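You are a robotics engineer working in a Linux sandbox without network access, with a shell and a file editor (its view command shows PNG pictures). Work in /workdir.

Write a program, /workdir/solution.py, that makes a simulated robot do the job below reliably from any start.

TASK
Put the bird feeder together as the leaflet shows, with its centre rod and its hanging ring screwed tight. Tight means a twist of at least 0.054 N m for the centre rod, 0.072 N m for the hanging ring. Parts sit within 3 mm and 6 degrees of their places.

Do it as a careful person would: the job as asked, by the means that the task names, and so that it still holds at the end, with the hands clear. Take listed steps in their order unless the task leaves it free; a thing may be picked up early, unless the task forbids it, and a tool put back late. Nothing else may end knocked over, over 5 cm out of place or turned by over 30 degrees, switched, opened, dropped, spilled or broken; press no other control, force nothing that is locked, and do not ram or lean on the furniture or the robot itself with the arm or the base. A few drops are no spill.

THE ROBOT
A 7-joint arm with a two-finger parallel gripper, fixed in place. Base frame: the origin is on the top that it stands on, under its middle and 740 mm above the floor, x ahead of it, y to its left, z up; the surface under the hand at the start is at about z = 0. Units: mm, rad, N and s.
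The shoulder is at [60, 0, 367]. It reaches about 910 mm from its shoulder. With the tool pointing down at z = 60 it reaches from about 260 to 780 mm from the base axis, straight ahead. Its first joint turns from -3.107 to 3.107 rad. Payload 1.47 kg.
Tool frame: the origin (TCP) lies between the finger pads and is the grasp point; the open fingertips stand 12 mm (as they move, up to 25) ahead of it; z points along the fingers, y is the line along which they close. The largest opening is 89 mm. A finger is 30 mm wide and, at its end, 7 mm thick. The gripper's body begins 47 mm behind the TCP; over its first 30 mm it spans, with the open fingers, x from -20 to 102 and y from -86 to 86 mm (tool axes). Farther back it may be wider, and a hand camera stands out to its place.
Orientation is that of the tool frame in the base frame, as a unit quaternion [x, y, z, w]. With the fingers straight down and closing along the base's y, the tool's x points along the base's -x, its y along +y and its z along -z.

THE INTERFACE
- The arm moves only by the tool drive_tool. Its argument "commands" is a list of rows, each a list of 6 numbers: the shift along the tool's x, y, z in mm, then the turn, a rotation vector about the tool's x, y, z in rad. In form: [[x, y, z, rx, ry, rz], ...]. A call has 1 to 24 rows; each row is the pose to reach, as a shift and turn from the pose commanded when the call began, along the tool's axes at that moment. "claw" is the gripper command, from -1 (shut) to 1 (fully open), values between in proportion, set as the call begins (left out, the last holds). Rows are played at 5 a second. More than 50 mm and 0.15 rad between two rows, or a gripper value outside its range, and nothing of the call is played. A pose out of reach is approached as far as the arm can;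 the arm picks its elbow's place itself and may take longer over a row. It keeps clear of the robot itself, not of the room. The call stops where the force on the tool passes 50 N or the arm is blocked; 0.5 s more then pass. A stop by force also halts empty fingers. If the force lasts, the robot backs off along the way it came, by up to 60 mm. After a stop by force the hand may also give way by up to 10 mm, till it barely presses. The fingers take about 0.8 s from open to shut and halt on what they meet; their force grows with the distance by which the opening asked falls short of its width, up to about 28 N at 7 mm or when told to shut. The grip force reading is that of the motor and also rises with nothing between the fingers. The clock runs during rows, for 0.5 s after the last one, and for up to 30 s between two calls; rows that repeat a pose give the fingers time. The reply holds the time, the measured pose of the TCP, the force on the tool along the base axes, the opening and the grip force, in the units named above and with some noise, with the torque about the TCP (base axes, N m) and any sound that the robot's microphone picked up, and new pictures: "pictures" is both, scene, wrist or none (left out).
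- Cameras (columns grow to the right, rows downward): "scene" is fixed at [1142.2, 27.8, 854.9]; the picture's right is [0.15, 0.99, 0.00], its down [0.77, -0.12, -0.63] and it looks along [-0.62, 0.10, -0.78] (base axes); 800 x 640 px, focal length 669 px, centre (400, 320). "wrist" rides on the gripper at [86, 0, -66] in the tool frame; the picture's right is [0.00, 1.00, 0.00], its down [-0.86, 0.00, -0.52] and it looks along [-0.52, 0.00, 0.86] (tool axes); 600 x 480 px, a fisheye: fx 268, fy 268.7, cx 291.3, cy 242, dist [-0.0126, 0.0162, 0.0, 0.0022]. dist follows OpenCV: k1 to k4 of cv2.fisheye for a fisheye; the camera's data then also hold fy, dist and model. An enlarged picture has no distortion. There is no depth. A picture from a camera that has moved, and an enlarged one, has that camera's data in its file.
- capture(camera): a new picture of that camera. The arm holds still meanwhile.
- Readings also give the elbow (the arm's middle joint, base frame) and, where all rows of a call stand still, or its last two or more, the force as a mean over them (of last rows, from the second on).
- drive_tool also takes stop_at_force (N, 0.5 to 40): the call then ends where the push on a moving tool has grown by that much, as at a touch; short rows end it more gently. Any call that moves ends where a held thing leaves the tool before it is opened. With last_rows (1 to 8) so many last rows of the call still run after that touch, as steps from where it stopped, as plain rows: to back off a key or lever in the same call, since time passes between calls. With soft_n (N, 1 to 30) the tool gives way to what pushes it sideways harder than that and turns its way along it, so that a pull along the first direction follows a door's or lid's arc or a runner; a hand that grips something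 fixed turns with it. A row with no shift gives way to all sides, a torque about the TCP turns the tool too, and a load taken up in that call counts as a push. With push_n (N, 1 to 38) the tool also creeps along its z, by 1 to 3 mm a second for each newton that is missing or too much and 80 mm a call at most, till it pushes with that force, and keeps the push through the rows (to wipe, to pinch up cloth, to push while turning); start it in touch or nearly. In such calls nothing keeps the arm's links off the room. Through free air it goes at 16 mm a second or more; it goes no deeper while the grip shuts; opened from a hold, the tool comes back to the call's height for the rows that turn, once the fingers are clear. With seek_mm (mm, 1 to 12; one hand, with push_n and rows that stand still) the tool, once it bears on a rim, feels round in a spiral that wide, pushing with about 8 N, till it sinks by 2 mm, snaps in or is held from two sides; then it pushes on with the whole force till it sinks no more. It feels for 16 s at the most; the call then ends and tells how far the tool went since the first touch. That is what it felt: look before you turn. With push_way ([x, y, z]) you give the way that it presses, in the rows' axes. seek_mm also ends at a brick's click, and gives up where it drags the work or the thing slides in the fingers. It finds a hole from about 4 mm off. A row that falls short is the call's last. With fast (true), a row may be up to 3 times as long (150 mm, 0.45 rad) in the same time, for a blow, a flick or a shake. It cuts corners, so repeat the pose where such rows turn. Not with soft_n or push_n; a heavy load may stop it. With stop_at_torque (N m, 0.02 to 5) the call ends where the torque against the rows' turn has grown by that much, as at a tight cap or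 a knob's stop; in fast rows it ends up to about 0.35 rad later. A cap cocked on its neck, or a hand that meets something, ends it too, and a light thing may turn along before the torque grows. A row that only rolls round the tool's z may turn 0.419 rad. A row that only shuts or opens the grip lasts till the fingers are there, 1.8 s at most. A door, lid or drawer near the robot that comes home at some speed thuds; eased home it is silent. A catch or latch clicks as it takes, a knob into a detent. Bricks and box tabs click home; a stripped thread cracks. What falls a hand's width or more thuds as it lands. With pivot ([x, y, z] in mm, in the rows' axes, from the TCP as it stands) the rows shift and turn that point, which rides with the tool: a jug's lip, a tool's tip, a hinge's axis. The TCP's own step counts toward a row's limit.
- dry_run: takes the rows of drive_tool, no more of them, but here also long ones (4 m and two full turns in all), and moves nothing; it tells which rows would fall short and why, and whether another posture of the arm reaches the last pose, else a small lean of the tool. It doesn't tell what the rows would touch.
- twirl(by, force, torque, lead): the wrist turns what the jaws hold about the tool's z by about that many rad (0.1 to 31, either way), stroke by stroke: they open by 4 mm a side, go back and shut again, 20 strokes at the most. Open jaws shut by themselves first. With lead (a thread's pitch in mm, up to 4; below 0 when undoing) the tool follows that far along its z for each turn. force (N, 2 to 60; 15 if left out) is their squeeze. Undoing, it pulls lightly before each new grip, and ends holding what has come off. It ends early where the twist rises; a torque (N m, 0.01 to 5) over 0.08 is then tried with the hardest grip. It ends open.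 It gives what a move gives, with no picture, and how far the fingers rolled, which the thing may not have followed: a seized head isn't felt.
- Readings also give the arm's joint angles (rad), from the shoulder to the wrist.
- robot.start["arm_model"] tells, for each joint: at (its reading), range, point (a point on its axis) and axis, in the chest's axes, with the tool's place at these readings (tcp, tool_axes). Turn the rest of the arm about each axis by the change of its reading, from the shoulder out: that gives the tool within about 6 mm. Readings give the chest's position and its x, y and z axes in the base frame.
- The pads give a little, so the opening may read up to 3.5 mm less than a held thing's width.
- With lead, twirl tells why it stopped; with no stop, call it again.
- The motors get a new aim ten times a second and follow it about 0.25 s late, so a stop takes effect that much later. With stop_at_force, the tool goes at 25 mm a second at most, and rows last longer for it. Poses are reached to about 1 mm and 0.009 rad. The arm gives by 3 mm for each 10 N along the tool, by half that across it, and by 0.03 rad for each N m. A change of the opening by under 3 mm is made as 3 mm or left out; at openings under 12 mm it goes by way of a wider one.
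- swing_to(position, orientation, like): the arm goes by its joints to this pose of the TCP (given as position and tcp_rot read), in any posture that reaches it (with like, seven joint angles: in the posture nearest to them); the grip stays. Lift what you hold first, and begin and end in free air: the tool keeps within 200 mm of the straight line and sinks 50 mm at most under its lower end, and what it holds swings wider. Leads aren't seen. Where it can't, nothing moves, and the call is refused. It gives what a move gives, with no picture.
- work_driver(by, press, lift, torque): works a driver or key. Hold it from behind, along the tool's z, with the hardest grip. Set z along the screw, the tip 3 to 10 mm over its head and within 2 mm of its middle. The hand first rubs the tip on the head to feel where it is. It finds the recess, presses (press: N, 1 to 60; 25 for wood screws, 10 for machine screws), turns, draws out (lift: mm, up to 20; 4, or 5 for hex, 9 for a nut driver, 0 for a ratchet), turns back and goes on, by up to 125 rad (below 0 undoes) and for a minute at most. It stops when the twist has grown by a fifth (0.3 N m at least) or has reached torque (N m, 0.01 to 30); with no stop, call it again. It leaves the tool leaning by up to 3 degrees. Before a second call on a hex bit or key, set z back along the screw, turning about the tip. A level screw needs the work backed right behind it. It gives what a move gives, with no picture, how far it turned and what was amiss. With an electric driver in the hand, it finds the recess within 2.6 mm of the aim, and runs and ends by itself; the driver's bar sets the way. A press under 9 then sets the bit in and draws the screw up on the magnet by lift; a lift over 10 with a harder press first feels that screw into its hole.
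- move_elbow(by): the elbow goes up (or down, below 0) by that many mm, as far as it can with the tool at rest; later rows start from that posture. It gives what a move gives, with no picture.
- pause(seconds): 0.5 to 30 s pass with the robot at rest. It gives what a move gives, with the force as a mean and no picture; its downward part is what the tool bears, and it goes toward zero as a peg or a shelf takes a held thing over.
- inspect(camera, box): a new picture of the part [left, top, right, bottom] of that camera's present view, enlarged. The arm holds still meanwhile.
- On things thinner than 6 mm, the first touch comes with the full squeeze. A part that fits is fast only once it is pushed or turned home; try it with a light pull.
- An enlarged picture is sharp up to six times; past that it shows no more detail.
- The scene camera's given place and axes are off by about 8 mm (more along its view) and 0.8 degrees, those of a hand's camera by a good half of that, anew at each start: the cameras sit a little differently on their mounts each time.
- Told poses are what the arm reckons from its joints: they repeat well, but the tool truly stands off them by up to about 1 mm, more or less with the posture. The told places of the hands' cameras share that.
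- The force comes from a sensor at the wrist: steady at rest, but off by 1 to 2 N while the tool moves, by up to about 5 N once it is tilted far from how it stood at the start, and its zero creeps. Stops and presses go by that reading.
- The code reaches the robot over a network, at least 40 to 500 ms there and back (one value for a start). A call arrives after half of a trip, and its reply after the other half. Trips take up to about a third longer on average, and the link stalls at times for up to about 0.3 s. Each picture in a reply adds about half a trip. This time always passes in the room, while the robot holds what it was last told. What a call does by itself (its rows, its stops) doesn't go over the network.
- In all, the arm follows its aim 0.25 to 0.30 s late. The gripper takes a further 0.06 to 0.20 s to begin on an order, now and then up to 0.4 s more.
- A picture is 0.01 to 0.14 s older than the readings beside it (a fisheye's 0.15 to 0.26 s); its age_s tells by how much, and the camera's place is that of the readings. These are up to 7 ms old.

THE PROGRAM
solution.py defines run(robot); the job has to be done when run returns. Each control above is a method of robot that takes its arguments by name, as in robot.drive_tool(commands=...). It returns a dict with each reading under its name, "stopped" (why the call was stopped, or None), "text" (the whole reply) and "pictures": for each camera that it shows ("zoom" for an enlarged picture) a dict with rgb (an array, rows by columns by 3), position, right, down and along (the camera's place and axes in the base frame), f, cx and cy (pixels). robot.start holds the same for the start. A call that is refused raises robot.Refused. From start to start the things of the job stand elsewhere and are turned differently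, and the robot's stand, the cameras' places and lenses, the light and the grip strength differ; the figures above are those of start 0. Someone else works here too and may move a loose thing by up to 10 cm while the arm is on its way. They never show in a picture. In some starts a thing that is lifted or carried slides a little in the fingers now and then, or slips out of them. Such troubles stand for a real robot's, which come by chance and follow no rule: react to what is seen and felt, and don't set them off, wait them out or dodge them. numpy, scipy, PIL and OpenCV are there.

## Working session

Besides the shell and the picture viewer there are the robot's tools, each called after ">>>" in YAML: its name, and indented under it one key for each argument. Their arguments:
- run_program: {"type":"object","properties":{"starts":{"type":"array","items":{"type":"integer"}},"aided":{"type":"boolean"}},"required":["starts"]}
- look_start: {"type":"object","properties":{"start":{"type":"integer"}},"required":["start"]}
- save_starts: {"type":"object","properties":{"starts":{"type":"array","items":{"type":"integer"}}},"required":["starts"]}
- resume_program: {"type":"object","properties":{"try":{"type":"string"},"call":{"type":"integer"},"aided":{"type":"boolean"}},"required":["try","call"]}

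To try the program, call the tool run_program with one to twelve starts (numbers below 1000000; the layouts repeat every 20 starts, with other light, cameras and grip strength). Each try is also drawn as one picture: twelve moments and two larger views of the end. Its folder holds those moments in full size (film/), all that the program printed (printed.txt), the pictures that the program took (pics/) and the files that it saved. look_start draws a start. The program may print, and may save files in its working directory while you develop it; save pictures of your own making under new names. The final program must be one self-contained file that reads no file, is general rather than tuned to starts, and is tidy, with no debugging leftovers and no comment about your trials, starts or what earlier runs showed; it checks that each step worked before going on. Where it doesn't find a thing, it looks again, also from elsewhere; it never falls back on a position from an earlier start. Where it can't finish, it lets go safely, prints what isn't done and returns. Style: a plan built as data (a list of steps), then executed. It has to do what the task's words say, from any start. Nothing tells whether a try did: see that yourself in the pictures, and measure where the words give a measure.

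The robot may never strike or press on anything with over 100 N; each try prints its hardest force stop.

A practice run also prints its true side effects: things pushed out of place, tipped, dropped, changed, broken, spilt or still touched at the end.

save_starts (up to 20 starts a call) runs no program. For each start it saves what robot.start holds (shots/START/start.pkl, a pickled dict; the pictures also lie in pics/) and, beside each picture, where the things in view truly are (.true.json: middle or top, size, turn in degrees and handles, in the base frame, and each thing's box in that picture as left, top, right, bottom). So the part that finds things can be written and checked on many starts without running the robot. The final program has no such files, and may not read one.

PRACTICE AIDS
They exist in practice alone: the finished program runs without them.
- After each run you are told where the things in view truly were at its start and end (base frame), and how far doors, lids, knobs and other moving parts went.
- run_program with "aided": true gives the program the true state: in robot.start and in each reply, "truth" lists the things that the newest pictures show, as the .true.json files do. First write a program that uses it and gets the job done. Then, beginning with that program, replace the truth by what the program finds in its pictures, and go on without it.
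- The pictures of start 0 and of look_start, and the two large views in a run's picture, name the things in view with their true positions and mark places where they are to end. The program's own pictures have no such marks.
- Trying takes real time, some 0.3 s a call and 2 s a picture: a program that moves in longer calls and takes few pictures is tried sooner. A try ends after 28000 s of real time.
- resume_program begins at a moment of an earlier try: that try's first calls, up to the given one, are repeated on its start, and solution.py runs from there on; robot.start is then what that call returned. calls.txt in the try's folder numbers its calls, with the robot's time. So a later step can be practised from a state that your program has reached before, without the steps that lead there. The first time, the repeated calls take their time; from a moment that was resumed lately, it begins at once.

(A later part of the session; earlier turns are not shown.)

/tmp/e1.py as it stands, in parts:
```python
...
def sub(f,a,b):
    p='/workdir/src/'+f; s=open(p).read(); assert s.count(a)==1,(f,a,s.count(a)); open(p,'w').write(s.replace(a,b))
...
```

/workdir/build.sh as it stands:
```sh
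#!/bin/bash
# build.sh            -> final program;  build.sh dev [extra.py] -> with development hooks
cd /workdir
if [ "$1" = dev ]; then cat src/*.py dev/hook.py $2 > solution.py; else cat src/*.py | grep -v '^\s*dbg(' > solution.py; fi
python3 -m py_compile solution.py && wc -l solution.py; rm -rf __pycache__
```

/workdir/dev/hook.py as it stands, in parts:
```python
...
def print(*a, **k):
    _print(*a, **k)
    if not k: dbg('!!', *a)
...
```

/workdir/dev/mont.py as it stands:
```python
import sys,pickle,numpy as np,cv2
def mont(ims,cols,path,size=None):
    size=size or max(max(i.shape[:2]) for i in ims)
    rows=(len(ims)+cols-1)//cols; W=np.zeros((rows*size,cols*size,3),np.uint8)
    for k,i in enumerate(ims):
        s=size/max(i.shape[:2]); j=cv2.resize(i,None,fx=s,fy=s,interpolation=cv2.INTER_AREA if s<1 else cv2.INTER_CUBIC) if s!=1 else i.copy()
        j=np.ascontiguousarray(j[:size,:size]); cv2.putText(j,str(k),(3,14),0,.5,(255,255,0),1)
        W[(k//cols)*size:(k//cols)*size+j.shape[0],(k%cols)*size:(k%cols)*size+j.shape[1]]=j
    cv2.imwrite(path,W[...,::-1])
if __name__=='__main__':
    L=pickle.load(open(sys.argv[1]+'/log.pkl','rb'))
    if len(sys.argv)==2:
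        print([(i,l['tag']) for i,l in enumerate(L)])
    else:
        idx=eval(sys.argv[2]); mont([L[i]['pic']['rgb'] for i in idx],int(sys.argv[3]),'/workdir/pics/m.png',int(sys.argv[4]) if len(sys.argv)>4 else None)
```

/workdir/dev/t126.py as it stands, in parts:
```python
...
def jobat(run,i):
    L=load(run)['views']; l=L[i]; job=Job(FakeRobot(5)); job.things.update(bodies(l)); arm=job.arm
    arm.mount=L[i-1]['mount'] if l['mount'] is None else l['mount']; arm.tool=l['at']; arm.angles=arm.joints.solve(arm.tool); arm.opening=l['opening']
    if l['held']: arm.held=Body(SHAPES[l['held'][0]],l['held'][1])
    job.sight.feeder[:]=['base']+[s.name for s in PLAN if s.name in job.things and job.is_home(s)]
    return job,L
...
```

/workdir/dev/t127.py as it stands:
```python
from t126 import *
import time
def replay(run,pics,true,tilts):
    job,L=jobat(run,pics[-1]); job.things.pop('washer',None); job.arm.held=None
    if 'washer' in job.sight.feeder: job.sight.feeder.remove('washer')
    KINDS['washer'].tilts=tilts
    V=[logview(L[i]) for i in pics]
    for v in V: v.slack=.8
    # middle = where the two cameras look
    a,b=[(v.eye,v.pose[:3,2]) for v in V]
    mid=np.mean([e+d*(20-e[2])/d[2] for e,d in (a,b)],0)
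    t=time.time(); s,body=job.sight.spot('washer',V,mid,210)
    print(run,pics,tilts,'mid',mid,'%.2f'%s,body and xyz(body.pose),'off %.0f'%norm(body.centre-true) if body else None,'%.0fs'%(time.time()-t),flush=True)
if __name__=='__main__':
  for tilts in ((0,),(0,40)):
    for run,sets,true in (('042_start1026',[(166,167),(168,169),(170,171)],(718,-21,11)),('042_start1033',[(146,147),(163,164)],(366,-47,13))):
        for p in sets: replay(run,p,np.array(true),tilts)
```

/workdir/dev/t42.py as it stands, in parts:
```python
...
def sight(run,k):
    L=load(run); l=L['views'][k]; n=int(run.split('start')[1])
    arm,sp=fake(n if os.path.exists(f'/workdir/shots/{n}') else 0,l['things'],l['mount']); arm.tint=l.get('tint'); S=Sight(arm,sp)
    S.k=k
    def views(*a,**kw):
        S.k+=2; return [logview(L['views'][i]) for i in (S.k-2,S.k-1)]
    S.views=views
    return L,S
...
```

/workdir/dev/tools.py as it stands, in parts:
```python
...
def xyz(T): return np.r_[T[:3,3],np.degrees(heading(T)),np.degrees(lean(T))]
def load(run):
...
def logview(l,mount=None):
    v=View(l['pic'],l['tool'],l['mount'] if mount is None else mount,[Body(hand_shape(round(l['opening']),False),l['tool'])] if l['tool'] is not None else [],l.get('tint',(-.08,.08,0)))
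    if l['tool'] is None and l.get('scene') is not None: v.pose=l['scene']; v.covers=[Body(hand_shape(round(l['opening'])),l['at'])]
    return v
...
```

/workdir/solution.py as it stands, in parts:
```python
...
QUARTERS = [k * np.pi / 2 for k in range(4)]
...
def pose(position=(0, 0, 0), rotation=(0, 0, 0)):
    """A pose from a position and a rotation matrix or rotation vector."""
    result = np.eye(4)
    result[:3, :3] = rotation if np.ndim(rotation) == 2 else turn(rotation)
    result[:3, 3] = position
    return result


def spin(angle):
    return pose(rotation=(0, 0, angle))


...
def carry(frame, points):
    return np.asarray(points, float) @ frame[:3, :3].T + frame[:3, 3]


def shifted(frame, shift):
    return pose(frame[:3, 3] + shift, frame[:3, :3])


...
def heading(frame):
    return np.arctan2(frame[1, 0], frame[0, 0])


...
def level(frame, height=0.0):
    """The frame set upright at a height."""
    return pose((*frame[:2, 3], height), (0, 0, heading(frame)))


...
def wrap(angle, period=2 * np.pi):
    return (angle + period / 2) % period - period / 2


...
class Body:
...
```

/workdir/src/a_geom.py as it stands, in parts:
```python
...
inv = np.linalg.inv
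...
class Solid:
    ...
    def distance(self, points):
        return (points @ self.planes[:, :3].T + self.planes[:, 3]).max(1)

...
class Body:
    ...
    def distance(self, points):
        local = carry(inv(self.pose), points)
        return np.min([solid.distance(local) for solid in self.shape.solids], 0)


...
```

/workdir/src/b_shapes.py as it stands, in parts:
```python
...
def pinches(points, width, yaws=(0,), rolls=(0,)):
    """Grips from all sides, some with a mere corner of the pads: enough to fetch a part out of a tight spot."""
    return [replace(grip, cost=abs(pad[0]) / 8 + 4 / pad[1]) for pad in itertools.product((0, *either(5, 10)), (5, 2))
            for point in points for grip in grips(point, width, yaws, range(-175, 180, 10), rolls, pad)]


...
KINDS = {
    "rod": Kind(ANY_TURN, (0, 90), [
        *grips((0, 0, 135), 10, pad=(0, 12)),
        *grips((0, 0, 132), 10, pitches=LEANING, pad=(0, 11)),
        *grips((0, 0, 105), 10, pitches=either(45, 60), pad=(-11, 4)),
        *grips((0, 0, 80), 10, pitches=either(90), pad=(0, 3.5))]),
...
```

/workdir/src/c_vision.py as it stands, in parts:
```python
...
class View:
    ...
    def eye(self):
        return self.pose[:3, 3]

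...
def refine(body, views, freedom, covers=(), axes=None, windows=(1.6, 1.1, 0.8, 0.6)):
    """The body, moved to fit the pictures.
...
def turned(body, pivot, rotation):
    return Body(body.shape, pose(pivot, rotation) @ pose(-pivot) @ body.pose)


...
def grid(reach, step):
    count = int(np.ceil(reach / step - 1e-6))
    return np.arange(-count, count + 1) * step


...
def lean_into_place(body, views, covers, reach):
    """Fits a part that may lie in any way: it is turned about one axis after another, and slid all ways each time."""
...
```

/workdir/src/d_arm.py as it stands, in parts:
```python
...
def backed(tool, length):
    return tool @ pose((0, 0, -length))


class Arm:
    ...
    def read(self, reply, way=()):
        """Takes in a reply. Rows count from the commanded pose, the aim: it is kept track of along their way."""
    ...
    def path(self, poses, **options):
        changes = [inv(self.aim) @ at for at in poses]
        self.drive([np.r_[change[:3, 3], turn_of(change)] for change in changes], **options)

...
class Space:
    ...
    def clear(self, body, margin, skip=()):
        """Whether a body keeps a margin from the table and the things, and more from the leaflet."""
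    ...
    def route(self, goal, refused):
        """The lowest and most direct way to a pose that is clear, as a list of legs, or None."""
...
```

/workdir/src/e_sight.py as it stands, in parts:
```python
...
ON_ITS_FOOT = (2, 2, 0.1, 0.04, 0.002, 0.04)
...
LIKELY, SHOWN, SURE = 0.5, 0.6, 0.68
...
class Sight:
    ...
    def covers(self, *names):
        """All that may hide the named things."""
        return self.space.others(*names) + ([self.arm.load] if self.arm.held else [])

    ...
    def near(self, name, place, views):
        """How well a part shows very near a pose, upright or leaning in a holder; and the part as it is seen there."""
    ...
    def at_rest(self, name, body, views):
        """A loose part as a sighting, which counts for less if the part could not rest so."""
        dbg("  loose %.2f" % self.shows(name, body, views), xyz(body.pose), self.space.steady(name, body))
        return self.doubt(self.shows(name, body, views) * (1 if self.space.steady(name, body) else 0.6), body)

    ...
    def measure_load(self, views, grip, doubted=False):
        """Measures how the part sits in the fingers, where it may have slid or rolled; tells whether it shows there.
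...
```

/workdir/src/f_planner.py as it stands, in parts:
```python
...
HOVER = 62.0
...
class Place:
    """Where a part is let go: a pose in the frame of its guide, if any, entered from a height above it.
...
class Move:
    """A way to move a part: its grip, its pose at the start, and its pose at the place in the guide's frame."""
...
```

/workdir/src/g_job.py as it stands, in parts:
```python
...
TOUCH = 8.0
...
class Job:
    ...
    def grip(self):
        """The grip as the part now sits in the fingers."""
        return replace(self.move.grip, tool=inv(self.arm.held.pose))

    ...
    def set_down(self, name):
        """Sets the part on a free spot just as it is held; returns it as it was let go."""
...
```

```bash
cd /workdir; grep -n -i "ring" runs/042_start1033/dbg.log | cut -c1-200 | tail -40; cat src/d_arm.py
```

```text
473:#658 p176 above ring 0.17 [ 0.42  0.04 -0.19] 0.17 2.2
474:#658 p176 above ring 0.16 [ 0.65 -0.31 -0.09] 0.20 3.4
475:#658 p176 above ring 0.16 [ 0.19 -0.01  0.1 ] 0.20 4.7
493:#658 p176 spot ring 0.73 [334.04 -86.63  18.86 -32.65 109.36]
494:#667 p179 study ring 0.83 [334.52 -85.92  18.65 -34.32 106.3 ] [ 321.06 -102.08   12.5 ] True
495:#667 p179 study ring 0.42 [ 310.97 -109.17    8.97  -54.17   73.92] [328.08 -96.9   15.04] True
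496:#667 p179 study ring 0.79 [334.43 -86.26  19.08 -37.65 106.47] [ 320.51 -102.01   12.87] True
497:#667 p179 study ring 0.40 [318.3  -79.81  20.58  -3.44 107.86] [ 318.14 -100.67   13.86] True
498:#667 p179 study ring 0.53 [ 309.09 -114.81   -7.08    7.88   34.31] [ 318.48 -106.78   11.02] True
499:#667 p179 study ring 0.45 [ 312.39 -112.36   11.75  144.16  100.7 ] [325.02 -94.92   7.68] True
500:#667 p179 study ring 0.78 [334.49 -86.27  19.16 -38.05 106.46] [ 320.51 -101.97   12.95] True
501:#667 p179 study ring 0.86 [334.49 -86.13  18.77 -33.13 107.28] [ 320.97 -102.1    12.26] True
502:#667 p179 study ring 0.83 [334.52 -85.93  18.65 145.61 106.27] [ 321.04 -102.08   12.51] True
503:#667 p179 study ring 0.83 [334.54 -85.93  18.67 -34.27 106.37] [ 321.06 -102.07   12.49] True
504:#667 p179 study ring 0.83 [334.57 -85.92  18.68 -33.57 106.46] [ 321.07 -102.03   12.47] True
505:#667 p179 plan ring None grip 23.8 2.0 [ 326.43  -99.26   39.12 -134.5   132.39]
506:#671 p180 confirm ring 0.87 [-0.35 -1.58 -0.13  0.64]
515:#677 p180 !! ring: none of the ways that were tried led there
524:#683 p182 !! ring: the part does not show in the fingers
528:#688 p184 !! ring: the part does not show in the fingers
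533:#693 p186 !! ring: the part does not show in the fingers
537:#698 p188 !! ring: the part does not show in the fingers
541:#703 p190 !! ring: the part does not show in the fingers
542:#703 p190 !! ring: there is no room to set the part down
543:#703 p190 !! ring: there is no room to set the part down
544:#703 p190 !! ring: there is no room to set the part down
545:#703 p190 !! ring: there is no room to set the part down
546:#703 p190 !! ring: there is no room to set the part down
547:#703 p190 !! ring: there is no room to set the part down
548:#703 p190 !! ring: there is no room to set the part down
549:#703 p190 !! ring: there is no room to set the part down
550:#703 p190 !! ring: there is no room to set the part down
551:#703 p190 !! ring: there is no room to set the part down
552:#703 p190 !! ring: there is no room to set the part down
553:#703 p190 !! ring: there is no room to set the part down
554:#703 p190 !! ring: there is no room to set the part down
555:#703 p190 !! ring: there is no room to set the part down
556:#703 p190 !! ring: there is no room to set the part down
557:#703 p190 !! ring: there is no room to set the part down
558:#703 p190 !! FAILED ring Trouble('the ring could not be fitted')

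# ---------------------------------------------------------------- the arm

LINK_RADIUS, LINK_MARGIN = 58.0, 15.0
LINE, SWING = "line", "swing"
ROUGHLY_KNOWN = {"leaflet": 12.0, "stand": 1.5}
GUIDES = ("base", "rack", "tray")
FIXED = ("stand", "mast", "room")


class Joints:
    """The arm's model: where its tool and links stand at given joint angles."""

    def __init__(self, start):
        model = start["arm_model"]
        chest = pose(start["chest position"], np.array(start["chest axes"]).T)
        self.points = carry(chest, model["point"])
        self.axes = unit(np.array(model["axis"]) @ chest[:3, :3].T)
        self.tool = chest @ pose(model["tcp"], np.array(model["tool_axes"]).T)
        self.at = np.array(model["at"])
        self.low, self.high = np.array(model["range"]).T + [[0.08], [-0.08]]

    def forward(self, angles):
        """The tool's pose, and a point and the direction of each joint's axis."""
        rotation, shift, points, axes = np.eye(3), np.zeros(3), [], []
        for point, axis, angle in zip(self.points, self.axes, angles - self.at):
            points.append(rotation @ point + shift)
            axes.append(rotation @ axis)
            rotation = rotation @ turn(axis * angle)
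            shift = points[-1] - rotation @ point
        return pose(shift, rotation) @ self.tool, np.array(points), np.array(axes)

    def bearing(self, point):
        return np.arctan2(*(point - self.points[0])[1::-1])

    def wrist_turn(self, tool):
        """About how far the last joint stands from its middle at a tool pose."""
        level = turn(np.cross(tool[:3, 2], -UP)) @ tool[:3, :3]
        return wrap(self.bearing(carry(tool, (0, 0, -200))) - heading(level))

    def solve(self, tool):
        """Joint angles for a tool pose with the elbow and the forearm about upright, or None."""
        angles = np.array([self.bearing(carry(tool, (0, 0, -200))), 0, 0, 2.1, 0, 1.1, self.wrist_turn(tool)])
        upright = np.diag([0, 0, 0.02, 0, 0.012, 0, 0])
        for _ in range(25):
            now, points, axes = self.forward(angles)
            miss = np.r_[(tool - now)[:3, 3] / 300, cv2.Rodrigues(tool[:3, :3] @ now[:3, :3].T)[0][:, 0]]
            slopes = np.r_[np.cross(axes, now[:3, 3] - points).T / 300, axes.T, upright]
            step = np.linalg.solve(slopes.T @ slopes + 1e-4 * np.eye(7), slopes.T @ np.r_[miss, -upright @ angles])
            if norm(miss) < 3e-3 and norm(step) < 0.03:
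                return angles
            angles = np.clip(angles + step * min(1.0, 0.5 / norm(step)), self.low, self.high)
        return None

    def strain(self, angles):
        """How awkward a posture is: near a joint's end, stretched out at elbow or wrist, or twisted."""
        room = np.minimum(angles - self.low, self.high - angles)
        stretch = max(0.75 - angles[3], 0) + max(0.35 - abs(angles[5]), 0)
        return np.maximum(0.45 - room, 0).sum() + stretch + 0.1 * (angles[2] ** 2 + angles[4] ** 2)

    def links(self, angles):
        """Points along the middle of the arm, from the shoulder to the hand; elbow and wrist bulge to one side."""
        tool, points, axes = self.forward(angles)
        chain = [points[1], points[2], points[3], points[3] - 70 * axes[3], points[5] - 170 * axes[4],
                 points[5] - 50 * axes[5], points[5] + 15 * axes[5], carry(tool, (0, 0, -245)), carry(tool, (0, 0, -170))]
        return np.vstack([along(a, b, 30) for a, b in zip(chain, chain[1:])])


def twisted(angles):
    """Whether the elbow stands out to one side."""
    return abs(angles[2]) > 0.35


def between(start, goal, share):
    """The pose at a share of the straight way from start to goal."""
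    return start @ pose(share * carry(inv(start), goal[:3, 3]), share * turn_of(inv(start) @ goal))


def distance(a, b):
    """How unlike two poses are, with a turn counted 100 mm out from its axis."""
    return apart(a, b) + 100 * norm(turn_of(inv(a) @ b))


def backed(tool, length):
    return tool @ pose((0, 0, -length))


class Arm:
    """Moves the arm, works the fingers and takes pictures.

    held is the part in the fingers, in the tool's frame; grasp is the opening at which they hold it.
    """

    def __init__(self, robot):
        self.robot = robot
        self.joints = Joints(robot.start)
        self.held = self.grasp = self.scene = None
        self.read(robot.start)
        self.mount = inv(self.tool) @ told_pose(robot.start["pictures"]["wrist"])
        self.lens = View(robot.start["pictures"]["wrist"])
        self.tint = self.lens.tint

    def read(self, reply, way=()):
        """Takes in a reply. Rows count from the commanded pose, the aim: it is kept track of along their way."""
        self.tool = pose(reply["position"], Rotation.from_quat(reply["tcp_rot"]).as_matrix())
        if reply["stopped"]:
            way = [between(a, b, share) for a, b in zip(way, way[1:]) for share in np.linspace(0, 1, 21)]
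            way = sorted(way, key=lambda at: -distance(at, self.tool))
        close = way and distance(way[-1], self.tool) < 6
        self.aim = between(way[-1], self.tool, 0.15) if close else self.tool
        self.angles = np.array(reply["joint angles"])
        self.opening = reply["finger_gap"]
        self.force, self.moment = np.array(reply["ft_force"]), np.array(reply["moment"])
        self.stopped = reply["stopped"]
        if self.held and self.empty:
            self.held, place = None, self.load.centre
            raise Trouble("the part slipped out of the fingers", place)
        if self.held and self.opening < self.grasp - 2.5:
            fingers, load = Body(hand_shape(round(self.opening + 2)), self.tool), self.load
            slides = (slide for slide in range(40) if gap_between(fingers, Body(load.shape, raised(load.pose, -slide)), 1) > 0)
            self.hold(load.shape, raised(load.pose, -next(slides, 0)))
            raise Trouble("the part has slid in the fingers")
        return reply

    def hold(self, shape, place):
        """Notes that the fingers hold a part, which is now at a pose."""
        self.held, self.grasp = Body(shape, inv(self.tool) @ place), self.opening

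    @property
    def empty(self):
        """Whether the fingers have shut on nothing."""
        return self.opening < 1.2

    @property
    def hand(self):
        return Body(hand_shape(round(self.opening)), self.tool)

    @property
    def load(self):
        """The part in the fingers, where it is now."""
        return Body(self.held.shape, self.tool @ self.held.pose)

    def drive(self, rows, **options):
        rows = [[float(value) for value in row] for row in rows]
        way = [self.aim] + [self.aim @ pose(row[:3], row[3:]) for row in rows]
        return self.read(self.robot.drive_tool(commands=rows, **options), way)

    def line(self, goal, stride=35.0, rest=1, **options):
        """Goes straight to a pose; tells whether it got there without a stop."""
        while True:
            change = inv(self.aim) @ goal
            row = np.r_[change[:3, 3], turn_of(change)]
            count = int(max(norm(row[:3]) / stride, norm(row[3:]) / 0.13)) + 1
            shares = np.minimum(np.arange(1, count + rest + 1) / count, 1)[:24]
            self.drive(np.outer(shares, row), **options)
            if self.stopped or shares[-1] == 1:
                return not self.stopped

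    def path(self, poses, **options):
        changes = [inv(self.aim) @ at for at in poses]
        self.drive([np.r_[change[:3, 3], turn_of(change)] for change in changes], **options)

    def roll(self, angle, position, stride, **options):
        """Turns the tool about its own z at a position close by, and rests."""
        count = int(abs(angle) / stride) + 1
        shares = np.minimum(np.arange(count + 3) / count, 1)
        self.drive([np.r_[carry(inv(self.aim), position), 0, 0, share * angle] for share in shares], **options)

    def rest(self):
        """Lets the arm come to rest, so that its readings hold for a picture."""
        self.drive([np.zeros(6)])

    def swing(self, goal, angles):
        orientation = Rotation.from_matrix(goal[:3, :3]).as_quat()
        self.read(self.robot.swing_to(position=goal[:3, 3].tolist(), orientation=orientation.tolist(), like=angles.tolist()), [goal])

    def lift_elbow(self):
        self.read(self.robot.move_elbow(by=250))

    def fingers(self, opening):
        self.drive([np.zeros(6)] * 2, claw=float(np.clip(2 * opening / WIDEST - 1, -1, 1)))

    def enlarge(self, camera, lens, local, margin):
        """A camera's picture, enlarged around some points that are given in its own frame."""
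        pixels = lens.pixels(local)
        half = np.clip(np.ptp(pixels, axis=0).max() / 2 + margin * lens.focal[0] / norm(local.mean(0)), 30, 190)
        middle = np.clip((pixels.min(0) + pixels.max(0)) / 2, half, lens.size - half)
        box = np.r_[middle - half, middle + half].astype(int).tolist()
        return self.robot.inspect(camera=camera, box=box)["pictures"]["zoom"]

    def view(self, picture):
        """A picture that the hand camera has just taken."""
        return View(picture, self.tool, self.mount, [Body(hand_shape(round(self.opening), False), self.tool)], self.tint)

    def look(self, points, margin):
        """The hand camera's view of some points."""
        return self.view(self.enlarge("wrist", self.lens, carry(inv(self.tool @ self.mount), points), margin))

    def watch(self, points, margin):
        """The fixed camera's view of some points."""
        view = View(self.enlarge("scene", self.scene, carry(inv(self.scene.pose), points), margin), covers=[self.hand])
        view.pose = self.scene.pose
        return view


class Space:
    """What stands on the table, and the ways that keep clear of it."""

    def __init__(self, arm):
        self.arm, self.joints = arm, arm.joints
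        self.things = {name: Body(SHAPES[name], np.eye(4)) for name in ("stand", "mast")}

    def others(self, *names):
        return [body for name, body in self.things.items() if name not in names]

    def bearer(self, point):
        """The name of the base or the tray that lies under a point, if any."""
        low = (point * (1, 1, 0) + 2 * UP)[None]
        return next((name for name in GUIDES if self.things[name].distance(low)[0] < 0), None)

    def floor_at(self, point):
        bearer = self.bearer(point)
        return SHAPES[bearer].floor if bearer else 0.0

    def unsink(self, body):
        """Raises a body that was measured a little into what it lies on."""
        depth = max(self.floor_at(vertex) - vertex[2] for vertex in body.vertices)
        body.pose = raised(body.pose, np.clip(depth, 0, 1.0))

    def move(self, guide, place):
        """Notes a new place of the base or a tray, and so of all that stands on it."""
        change = level(place) @ inv(self.things[guide].pose)
        for body in [body for body in self.others("leaflet", *FIXED) if self.bearer(body.centre) == guide]:
            body.pose = change @ body.pose

    def clear(self, body, margin, skip=()):
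        """Whether a body keeps a margin from the table and the things, and more from the leaflet."""
        if body.vertices[:, 2].min() < min(margin, 10):
            return False
        for name, other in self.things.items():
            need = margin + ROUGHLY_KNOWN.get(name, 0)
            if name not in skip and gap_between(body, other, need) < need:
                return False
        return True

    def vacant(self, kind, place, name):
        """Whether no part, the named one aside, is in the way of one of that kind at a pose."""
        body = Body(SHAPES[kind], place)
        return all(gap_between(body, other, 0) > -1.5 and other.distance(carry(place, body.shape.core)).min() > -0.5
                   for other in self.others(name, *GUIDES))

    def steady(self, name, body):
        """Whether a loose part could rest as it is, with its middle over the points at which something bears it."""
        points = carry(body.pose, np.vstack([solid.points for solid in body.shape.solids]))
        gaps = np.min([points[:, 2], *(other.distance(points) for other in self.others(name, "leaflet"))], 0)
        feet = points[gaps < np.clip(gaps.min(), 0, 3) + 4] - body.centre
        return (feet @ around(UP, 16).T > -3).any(0).all()

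    def link_gaps(self, angles):
        """How far the links keep from the table and from each thing that is near them."""
        links, gaps = self.joints.links(angles), []
        for body in self.others("stand"):
            near = norm(links - body.centre, axis=1).min() < body.shape.radius + LINK_RADIUS + LINK_MARGIN
            gaps.append(body.distance(links).min() if near else np.inf)
        return np.array([links[:, 2].min(), *gaps]) - LINK_RADIUS

    def links_clear(self, angles, margin=LINK_MARGIN):
        return (self.link_gaps(angles) > margin).all()

    def hand_clear(self, tool, opening, margin):
        """Whether the hand and its load are clear of everything at a pose."""
        held = self.arm.held
        bodies = [Body(hand_shape(round(opening)), tool)] + ([Body(held.shape, tool @ held.pose)] if held else [])
        return all(self.clear(body, margin) for body in bodies)

    def free(self, tool, angles, opening, margin, link_margin=LINK_MARGIN):
        return self.links_clear(angles, np.minimum(margin, link_margin)) and self.hand_clear(tool, opening, margin)

    def leg(self, start, angles, goal, refused):
        """How the arm can go from one pose to another: (manner, goal, its angles), or None.

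        refused holds the poses that the robot would not swing to. From a twisted posture,
        in which the links may start out too near a thing, it is enough that they get no nearer.
        """
        ends = self.joints.solve(goal)
        if ends is None:
            return None
        sliding = apart(start, goal) < 270 and norm(turn_of(inv(start) @ goal)) < 0.15
        straight = abs(ends - angles).max() < (1.8 if sliding else 0.7) and (sliding or not twisted(angles))
        link_margin = np.minimum(self.link_gaps(angles) - 1, LINK_MARGIN) if twisted(angles) else LINK_MARGIN
        if not straight and any(distance(goal, other) < 1 for other in refused):
            return None
        length = max(apart(start, goal), 200 * abs(ends - angles).max())
        for share in np.linspace(0, 1, int(length / 18) + 2)[1:]:
            now = angles + share * (ends - angles)
            tool = between(start, goal, share) if straight else self.joints.forward(now)[0]
            margin = np.clip(0.25 * length * min(share, 1 - share), 3, 12 if straight else 30)
            if not self.free(tool, now, self.arm.opening, margin, link_margin):
                return None
        return LINE if straight else SWING, goal, ends

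    def route(self, goal, refused):
        """The lowest and most direct way to a pose that is clear, as a list of legs, or None."""
        start, known = self.arm.tool, {}

        def exits(tool):
            lifts = [(h, raised(tool, h)) for h in (0, 50, 110, 180, 260)]
            return lifts + [(h + 30, backed(tool, h)) for h in (70, 150) if tool[2, 2] > -0.98]

        middles = [(0, None)] + [(cost + 150, tool) for cost, tool in self.waypoints(start, goal)]
        ways = itertools.product(enumerate(exits(start)), enumerate(middles), enumerate(exits(goal)))
        for way in sorted(ways, key=lambda way: sum(cost for _, (cost, _) in way)):
            stops = [((k, index), tool) for k, (index, (_, tool)) in enumerate(way) if index] + [("goal", goal)]
            legs, name, tool, angles = [], "start", start, self.arm.angles
            for next_name, next_tool in stops:
                if (name, next_name) not in known:
                    known[name, next_name] = self.leg(tool, angles, next_tool, refused)
                if known[name, next_name] is None:
                    break
                legs.append(known[name, next_name])
                name, (_, tool, angles) = next_name, legs[-1]
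            else:
                return legs
        return None

    def waypoints(self, start, goal):
        """Poses high over the middle of the work, with the hand pointing down; the outer ones draw the elbow forward."""
        middle = self.things["base"].centre if "base" in self.things else start[:3, 3]
        bearing = self.joints.bearing(middle)
        yaw = bearing - (self.joints.wrist_turn(start) + self.joints.wrist_turn(goal)) / 2
        outward = np.array([np.cos(bearing), np.sin(bearing)])
        return [(z - 350 + 2 * (reach - 420), pose((*self.joints.points[0][:2] + reach * outward, z), pointing_down(yaw)))
                for reach in (420, 560) for z in (350, 430, 520)]

    def rise(self):
        """Takes the hand or else the elbow higher, where more ways are open."""
        arm = self.arm
        way = [raised(arm.tool, height) for height in range(10, 90, 10)]
        if arm.tool[2, 3] < 350 and all(self.hand_clear(tool, arm.opening, 3) for tool in way):
            arm.line(way[-1], 5, stop_at_force=10)
        elif twisted(arm.angles):
            arm.lift_elbow()
        else:
            raise Trouble("there is no clear way for the arm")

    def travel(self, goal):
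        """Goes through free air to a pose; where the robot refuses a swing, it takes a way without that one."""
        arm, refused = self.arm, []
        if twisted(arm.angles) and not self.links_clear(arm.angles):
            arm.lift_elbow()
        for _ in range(8):
            legs = self.route(goal, refused)
            if legs is None:
                self.rise()
                continue
            try:
                for manner, tool, angles in legs:
                    if manner == SWING:
                        arm.swing(tool, angles)
                    else:
                        arm.line(tool, 45)
                    if arm.stopped or apart(arm.tool, tool) > 8:
                        raise Trouble(f"the arm stopped on its way: {arm.stopped}")
                return
            except arm.robot.Refused:
                dbg("swing refused", xyz(tool), angles)
                refused.append(tool)
        raise Trouble("none of the ways that were tried led there")
```

```bash
cd /workdir; sed -n 505,541p runs/042_start1033/dbg.log | cut -c1-220; cat > dev/t131.py <<'E'
from t126 import *
import tools,time
job,L=jobat('042_start1033',182); arm=job.arm
print(xyz(arm.tool),arm.angles,xyz(arm.load.pose))
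g=[g for g in KINDS['ring'].grips if g.width==23.8 and abs(g.cost-2.0)<1e-6]
g=min(g,key=lambda g:distance(g.tool,inv(arm.held.pose))); job.move=Move(g,None,Place(None,np.eye(4),2))
tools.dbg=print
import builtins
V=[logview(L[181]),logview(L[182])]
print([l['tool'] is None for l in (L[181],L[182])])
V[1].slack=2.0
print('shown',job.sight.measure_load(V,g))
job.space.travel=lambda goal:print('travel',xyz(goal),job.space.route(goal,[]) is not None)
job.let_down=lambda:'let down'
t=time.time(); print(job.set_down('ring'),time.time()-t)
E
cd dev; OMP_NUM_THREADS=1 timeout 550 python3 t131.py; OMP_NUM_THREADS=1 timeout 400 python3 t7.py "[0,2,5,9]" | tail -20
```

```text
#667 p179 plan ring None grip 23.8 2.0 [ 326.43  -99.26   39.12 -134.5   132.39]
#671 p180 confirm ring 0.87 [-0.35 -1.58 -0.13  0.64]
#674 p180 gap 23.7 [ 0.2 -0.8  0.2]
#676 p180 swing refused [515.81 -80.47  47.15 106.8  119.9 ] [-0.61  1.07  0.14  1.46  0.54  1.48 -2.66]
#676 p180 swing refused [515.81 -80.47  97.15 106.8  119.9 ] [-0.59  0.94  0.12  1.53  0.57  1.53 -2.64]
#676 p180 swing refused [ 533.54 -138.51   82.04  106.8   119.9 ] [-0.66  1.13  0.13  1.22  0.5   1.67 -2.6 ]
#676 p180 swing refused [515.81 -80.47 157.15 106.8  119.9 ] [-0.59  0.81  0.1   1.57  0.59  1.61 -2.6 ]
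#676 p180 swing refused [515.81 -80.47 227.15 106.8  119.9 ] [-0.58  0.68  0.09  1.58  0.61  1.72 -2.54]
#676 p180 swing refused [ 553.81 -204.83  121.92  106.8   119.9 ] [-0.71  1.36  0.14  0.67  0.47  1.98 -2.49]
#676 p180 swing refused [515.81 -80.47 307.15 106.8  119.9 ] [-0.58  0.57  0.07  1.53  0.64  1.86 -2.45]
#677 p180 !! ring: none of the ways that were tried led there
#677 p180 swing refused [515.81 -80.47  47.15 106.8  119.9 ] [-0.61  1.07  0.14  1.46  0.54  1.48 -2.66]
#677 p180 swing refused [515.81 -80.47  97.15 106.8  119.9 ] [-0.59  0.94  0.12  1.53  0.57  1.53 -2.64]
#677 p180 swing refused [ 533.54 -138.51   82.04  106.8   119.9 ] [-0.66  1.13  0.13  1.22  0.5   1.67 -2.6 ]
#677 p180 swing refused [515.81 -80.47 157.15 106.8  119.9 ] [-0.59  0.81  0.1   1.57  0.59  1.61 -2.6 ]
#677 p180 swing refused [515.81 -80.47 227.15 106.8  119.9 ] [-0.58  0.68  0.09  1.58  0.61  1.72 -2.54]
#682 p182 merits [[62.0, -77.0], [77.0, -74.0], [70.0, -77.0], [52.0, -81.0], [54.0, -75.0], [15.0, -80.0], [10.0, -77.0], [17.0, -84.0], [24.0, -74.0], [-6.0, -84.0], [22.0, -76.0], [18.0, -84.0], [-2.0, -68.0], [5.0, -
#682 p182 merits [[62.0, -77.0], [22.0, -85.0], [70.0, -77.0], [52.0, -81.0], [54.0, -75.0], [15.0, -80.0], [10.0, -77.0], [17.0, -84.0], [24.0, -74.0], [-6.0, -84.0], [22.0, -76.0], [18.0, -84.0], [-2.0, -68.0], [5.0, -
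#682 p182 load 0.48 [-0.48  0.97  0.16] [ 2.81 -2.14 -1.72] ['0.88/251', '0.02/224']
#683 p182 !! ring: the part does not show in the fingers
#687 p184 merits [[62.0, -78.0], [77.0, -75.0], [70.0, -76.0], [51.0, -81.0], [53.0, -76.0], [10.0, -81.0], [7.0, -78.0], [14.0, -84.0], [29.0, -74.0], [-12.0, -85.0], [17.0, -75.0], [16.0, -84.0], [-5.0, -68.0], [5.0, -
#687 p184 merits [[62.0, -78.0], [19.0, -85.0], [70.0, -76.0], [51.0, -81.0], [53.0, -76.0], [10.0, -81.0], [7.0, -78.0], [14.0, -84.0], [29.0, -74.0], [-12.0, -85.0], [17.0, -75.0], [16.0, -84.0], [-5.0, -68.0], [5.0, -
#687 p184 load 0.48 [-0.39  0.87  0.17] [ 2.71 -2.2  -1.7 ] ['0.88/252', '0.03/226']
#688 p184 !! ring: the part does not show in the fingers
#688 p184 replan (False, None)
#692 p186 merits [[61.0, -77.0], [76.0, -75.0], [72.0, -77.0], [50.0, -81.0], [56.0, -74.0], [13.0, -81.0], [12.0, -79.0], [16.0, -84.0], [18.0, -74.0], [-10.0, -84.0], [19.0, -75.0], [22.0, -84.0], [0.0, -71.0], [3.0, -
#692 p186 merits [[61.0, -77.0], [20.0, -85.0], [72.0, -77.0], [50.0, -81.0], [56.0, -74.0], [13.0, -81.0], [12.0, -79.0], [16.0, -84.0], [18.0, -74.0], [-10.0, -84.0], [19.0, -75.0], [22.0, -84.0], [0.0, -71.0], [3.0, -
#692 p186 load 0.48 [-0.4   0.92  0.16] [ 2.69 -2.21 -1.84] ['0.90/250', '0.02/225']
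#693 p186 !! ring: the part does not show in the fingers
#697 p188 merits [[64.0, -77.0], [74.0, -75.0], [73.0, -77.0], [51.0, -79.0], [57.0, -75.0], [10.0, -81.0], [9.0, -76.0], [15.0, -85.0], [20.0, -73.0], [-13.0, -85.0], [16.0, -73.0], [18.0, -84.0], [-2.0, -70.0], [3.0, -
#697 p188 merits [[64.0, -77.0], [20.0, -86.0], [73.0, -77.0], [51.0, -79.0], [57.0, -75.0], [10.0, -81.0], [9.0, -76.0], [15.0, -85.0], [20.0, -73.0], [-13.0, -85.0], [16.0, -73.0], [18.0, -84.0], [-2.0, -70.0], [3.0, -
#697 p188 load 0.49 [-0.46  0.97  0.16] [ 2.87 -2.13 -1.77] ['0.90/251', '0.02/224']
#698 p188 !! ring: the part does not show in the fingers
#702 p190 merits [[66.0, -76.0], [75.0, -76.0], [71.0, -77.0], [50.0, -78.0], [53.0, -79.0], [14.0, -82.0], [6.0, -77.0], [17.0, -85.0], [18.0, -74.0], [-11.0, -83.0], [18.0, -74.0], [23.0, -84.0], [-2.0, -69.0], [2.0, -
#702 p190 merits [[66.0, -76.0], [17.0, -85.0], [71.0, -77.0], [50.0, -78.0], [53.0, -79.0], [14.0, -82.0], [6.0, -77.0], [17.0, -85.0], [18.0, -74.0], [-11.0, -83.0], [18.0, -74.0], [23.0, -84.0], [-2.0, -69.0], [2.0, -
#702 p190 load 0.48 [-0.39  0.91  0.18] [ 2.54 -2.06 -1.85] ['0.90/250', '0.02/225']
#703 p190 !! ring: the part does not show in the fingers
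[515.7  -80.3   47.3  106.61 119.91] [-0.6   1.07  0.13  1.47  0.55  1.48 -2.66] [509.08 -58.63  38.14  -0.03   0.09]
[False, True]
merits [[62.0, -77.0], [77.0, -74.0], [70.0, -77.0], [52.0, -81.0], [54.0, -75.0], [15.0, -80.0], [10.0, -77.0], [17.0, -84.0], [24.0, -74.0], [-6.0, -84.0], [22.0, -76.0], [18.0, -84.0], [-2.0, -68.0], [5.0, -86.0], [-18.0, -72.0]] [ 4.1  0.7  2.8  3.4  8.9  6.7 12.5 13.9  3.7  4.   5.2  5.2  9.   8.6]
merits [[62.0, -77.0], [22.0, -85.0], [70.0, -77.0], [52.0, -81.0], [54.0, -75.0], [15.0, -80.0], [10.0, -77.0], [17.0, -84.0], [24.0, -74.0], [-6.0, -84.0], [22.0, -76.0], [18.0, -84.0], [-2.0, -68.0], [5.0, -86.0], [-18.0, -72.0]] [32.3  0.7  2.8  3.4  8.9  6.7 12.5 13.9  3.7  4.   5.2  5.2  9.   8.6]
load 0.45 [-0.36  0.81  0.21] [ 1.86 -0.68 -1.57] ['0.83/256', '0.02/228']
merits [[60.0], [73.0], [70.0], [52.0], [55.0], [14.0], [16.0], [18.0], [25.0], [-6.0], [19.0], [16.0], [-0.0], [0.0], [-18.0]] [ 4.3  0.7  2.9  3.5  9.1  7.3 12.4 14.   3.7  3.9  5.2  5.2  9.1  8.4]
load 0.91 [-2.83  3.18  0.17] [ 6.81 -3.41 -0.94] ['0.91/258']
shown True
travel [516.1  -81.55  64.42 106.47 119.91] True
let down 0.2131640911102295
start 0 rod 1:F/g0 cone:F/g8 post 1:F/g0 post 2:F/g0 post 3:F/g0 post 4:F/g0 pane 1:F/g3 pane 2:F/g3 pane 3:F/g3 pane 4:F/g3 perch 1:F/g6 perch 2:F/g3 perch 3:F/g5 perch 4:F/g6 frame:F/g23 roof:F/g0 washer:F/g1 ring:F/g0
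start 2 rod 1:F/g3 cone:F/g8 post 1:F/g0 post 2:F/g0 post 3:F/g0 post 4:F/g1 pane 1:F/g6 pane 2:F/g6 pane 3:F/g6 pane 4:F/g6 perch 1:F/g4 perch 2:F/g5 perch 3:F/g20 perch 4:F/g3 frame:F/g11 roof:F/g4 washer:F/g2 ring:F/g10
start 5 rod 1:F/g3 cone:F/g8 post 1:F/g0 post 2:F/g0 post 3:F/g0 post 4:F/g1 pane 1:base/g6>F/g3 pane 2:F/g6 pane 3:F/g6 pane 4:F/g6 perch 1:F/g4 perch 2:F/g3 perch 3:F/g17 perch 4:F/g4 frame:F/g57 roof:F/g6 washer:F/g4 ring:F/g63
start 9 rod 1:F/g3 cone:F/g8 post 1:F/g0 post 2:F/g0 post 3:F/g0 post 4:F/g1 pane 1:base/g8>F/g3 pane 2:F/g6 pane 3:F/g6 pane 4:F/g6 perch 1:F/g4 perch 2:F/g3 perch 3:F/g17 perch 4:F/g4 frame:F/g57 roof:F/g6 washer:F/g4 ring:F/g63
```

```bash
cd /workdir; ./build.sh; cat /tmp/unused.py; awk 'length>128{print FILENAME":"FNR": "length": "$0}' src/*.py | grep -v 'dbg('
```

```text
2363 solution.py
import ast,re,collections
src=open('/workdir/solution.py').read(); t=ast.parse(src)
words=collections.Counter(re.findall(r'[A-Za-z_]\w*',src))
for n in ast.walk(t):
    if isinstance(n,(ast.FunctionDef,ast.ClassDef)) and words[n.name]<2 and not n.name.startswith('__'): print('unused def',n.name)
    if isinstance(n,(ast.Import,ast.ImportFrom)):
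        for a in n.names:
            nm=(a.asname or a.name)
            if words[nm]<2: print('unused import',nm)
for n in t.body:
    if isinstance(n,ast.Assign):
        for x in ast.walk(n.targets[0]):
            if isinstance(x,ast.Name) and words[x.id]<2: print('unused const',x.id)
for f in ast.walk(t):
    if isinstance(f,ast.FunctionDef):
        st={x.id for x in ast.walk(f) if isinstance(x,ast.Name) and isinstance(x.ctx,ast.Store)}|{a.arg for a in f.args.args}
        ld={x.id for x in ast.walk(f) if isinstance(x,ast.Name) and isinstance(x.ctx,ast.Load)}
        u=st-ld-{'_','self'}
        if u: print('unused local',f.name,u)
attrs=collections.Counter((x.attr,type(x.ctx).__name__) for x in ast.walk(t) if isinstance(x,ast.Attribute))
for (a,c) in attrs:
    if c=='Store' and (a,'Load') not in attrs: print('attr never read',a)
print('dbg' in src, 'xyz' in src, max(map(len,src.splitlines())), sum(len(l)>130 for l in src.splitlines()))
src/b_shapes.py:321: 138:     "pane": pinches([(0, 0, 76), *corners((-31, 0, 40), (31, 0, 76))[[0, 1, 4, 5]]], 3) + pinches(np.outer((10, 40), UP), 71, either(90)),
src/c_vision.py:291: 133:         turns = [turned(body, carry(body.pose, pivot), angle * axes[:3, 2]) for angle in grid(swing, 1.5 * step / body.shape.radius)]
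src/d_arm.py:175: 133:         self.read(self.robot.swing_to(position=goal[:3, 3].tolist(), orientation=orientation.tolist(), like=angles.tolist()), [goal])
src/e_sight.py:175: 130:         self.things["base"].pose = level(place) @ spin(min(QUARTERS, key=lambda side: abs(wrap(heading(place) + side - outward))))
src/e_sight.py:184: 131:             lost = [name for name in names if name not in self.things or self.near(name, self.things[name].pose, views)[0] < SHOWN]
src/e_sight.py:288: 135:                 body = refine(body, views, ON_ITS_FOOT, self.covers(name), pose(body.pose[:3, 3], rack.pose[:3, :3]), (3, 2, 1.1, 0.7))
src/e_sight.py:294: 130:                         best = max(best, self.at_rest(name, lean_into_place(body, views, self.covers(name), 9), views), key=score)
src/f_planner.py:49: 131:         checks = [(tool, wide, 0.7), (shifted(tool, lift), grip.width, 3), (backed(tool, HOVER), wide, 5), (tool, grip.width, 0.7)]
src/f_planner.py:87: 130:         return next((lift for lift in lifts if self.space.clear(Body(body.shape, shifted(body.pose, lift)), 7, [name])), lifts[1])
src/f_planner.py:176: 137:             self.space.clear(body, margin, [name]) for at, margin in ways for body in (Body(hand, at), Body(shape, at @ inv(grip.tool))))
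src/g_job.py:200: 131:                 arm.path([goal @ pose((0, aside, place.entry - down)) @ inv(arm.held.pose) for aside, down in zip(asides, depths)],
```

```bash
cd /workdir; cat > /tmp/e201.py <<'E'
exec(open('/tmp/e1.py').read().split("sub('d_arm.py'")[0])
sub('b_shapes.py',"""[[0, 1, 4, 5]]], 3) + pinches(np.outer""","""[[0, 1, 4, 5]]], 3)
    + pinches(np.outer""")
sub('c_vision.py',"""        turns = [turned(body, carry(body.pose, pivot), angle * axes[:3, 2]) for angle in grid(swing, 1.5 * step / body.shape.radius)]
""","""        angles = grid(swing, 1.5 * step / body.shape.radius)
        turns = [turned(body, carry(body.pose, pivot), angle * axes[:3, 2]) for angle in angles]
""")
sub('d_arm.py',"""        orientation = Rotation.from_matrix(goal[:3, :3]).as_quat()
        self.read(self.robot.swing_to(position=goal[:3, 3].tolist(), orientation=orientation.tolist(), like=angles.tolist()), [goal])""",
"""        orientation = Rotation.from_matrix(goal[:3, :3]).as_quat().tolist()
        self.read(self.robot.swing_to(position=goal[:3, 3].tolist(), orientation=orientation, like=angles.tolist()), [goal])""")
sub('e_sight.py',"""        self.things["base"].pose = level(place) @ spin(min(QUARTERS, key=lambda side: abs(wrap(heading(place) + side - outward))))""",
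"""        quarter = min(QUARTERS, key=lambda side: abs(wrap(heading(place) + side - outward)))
        self.things["base"].pose = level(place) @ spin(quarter)""")
sub('e_sight.py',"""            lost = [name for name in names if name not in self.things or self.near(name, self.things[name].pose, views)[0] < SHOWN]""",
"""            lost = [name for name in names
                    if name not in self.things or self.near(name, self.things[name].pose, views)[0] < SHOWN]""")
sub('e_sight.py',"""                body = refine(body, views, ON_ITS_FOOT, self.covers(name), pose(body.pose[:3, 3], rack.pose[:3, :3]), (3, 2, 1.1, 0.7))""",
"""                foot = pose(body.pose[:3, 3], rack.pose[:3, :3])
                body = refine(body, views, ON_ITS_FOOT, self.covers(name), foot, (3, 2, 1.1, 0.7))""")
sub('e_sight.py',"""                        best = max(best, self.at_rest(name, lean_into_place(body, views, self.covers(name), 9), views), key=score)""",
"""                        body = lean_into_place(body, views, self.covers(name), 9)
                        best = max(best, self.at_rest(name, body, views), key=score)""")
sub('f_planner.py',"""        checks = [(tool, wide, 0.7), (shifted(tool, lift), grip.width, 3), (backed(tool, HOVER), wide, 5), (tool, grip.width, 0.7)]
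""","""        checks = [(tool, wide, 0.7), (shifted(tool, lift), grip.width, 3), (backed(tool, HOVER), wide, 5)]
        checks += [(tool, grip.width, 0.7)]
""")
sub('f_planner.py',"""        return next((lift for lift in lifts if self.space.clear(Body(body.shape, shifted(body.pose, lift)), 7, [name])), lifts[1])""",
"""        freeing = (lift for lift in lifts if self.space.clear(Body(body.shape, shifted(body.pose, lift)), 7, [name]))
        return next(freeing, lifts[1])""")
sub('f_planner.py',"""            self.space.clear(body, margin, [name]) for at, margin in ways for body in (Body(hand, at), Body(shape, at @ inv(grip.tool))))""",
"""            self.space.clear(body, margin, [name])
            for at, margin in ways for body in (Body(hand, at), Body(shape, at @ inv(grip.tool))))""")
sub('g_job.py',"""                arm.path([goal @ pose((0, aside, place.entry - down)) @ inv(arm.held.pose) for aside, down in zip(asides, depths)],
                         stop_at_force=TOUCH)""",
"""                way = [goal @ pose((0, aside, place.entry - down)) for aside, down in zip(asides, depths)]
                arm.path([part @ inv(arm.held.pose) for part in way], stop_at_force=TOUCH)""")
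E
python3 /tmp/e201.py; ./build.sh; python3 /tmp/unused.py; python3 -m pyflakes solution.py 2>/dev/null; cd dev;  OMP_NUM_THREADS=1 timeout 400 python3 t7.py "[0,5]" | tail -3;  OMP_NUM_THREADS=1 python3 - <<'E'
from t127 import *
replay('042_start1026',(166,167),np.array((718,-21,11)),(0,))
replay('042_start1026',(140,141),np.array((629,15,132)),(0,))
E
cd ..; rm -rf src_v15; cp -r src src_v15; cp solution.py solution_v15.py
```

```text
2372 solution.py
False False 128 0
start 0 rod 1:F/g0 cone:F/g8 post 1:F/g0 post 2:F/g0 post 3:F/g0 post 4:F/g0 pane 1:F/g3 pane 2:F/g3 pane 3:F/g3 pane 4:F/g3 perch 1:F/g6 perch 2:F/g3 perch 3:F/g5 perch 4:F/g6 frame:F/g23 roof:F/g0 washer:F/g1 ring:F/g0
start 5 rod 1:F/g3 cone:F/g8 post 1:F/g0 post 2:F/g0 post 3:F/g0 post 4:F/g1 pane 1:base/g6>F/g3 pane 2:F/g6 pane 3:F/g6 pane 4:F/g6 perch 1:F/g4 perch 2:F/g3 perch 3:F/g17 perch 4:F/g4 frame:F/g57 roof:F/g6 washer:F/g4 ring:F/g63
042_start1026 (166, 167) (0,) mid [714.3   -2.57  20.  ] 0.85 [ 719.6   -22.24    6.57 -118.43   39.75] off 2 6s
042_start1026 (140, 141) (0,) mid [628.21  18.57  20.  ] 0.87 [628.68  16.03 128.34   6.57  19.65] off 1 7s
```

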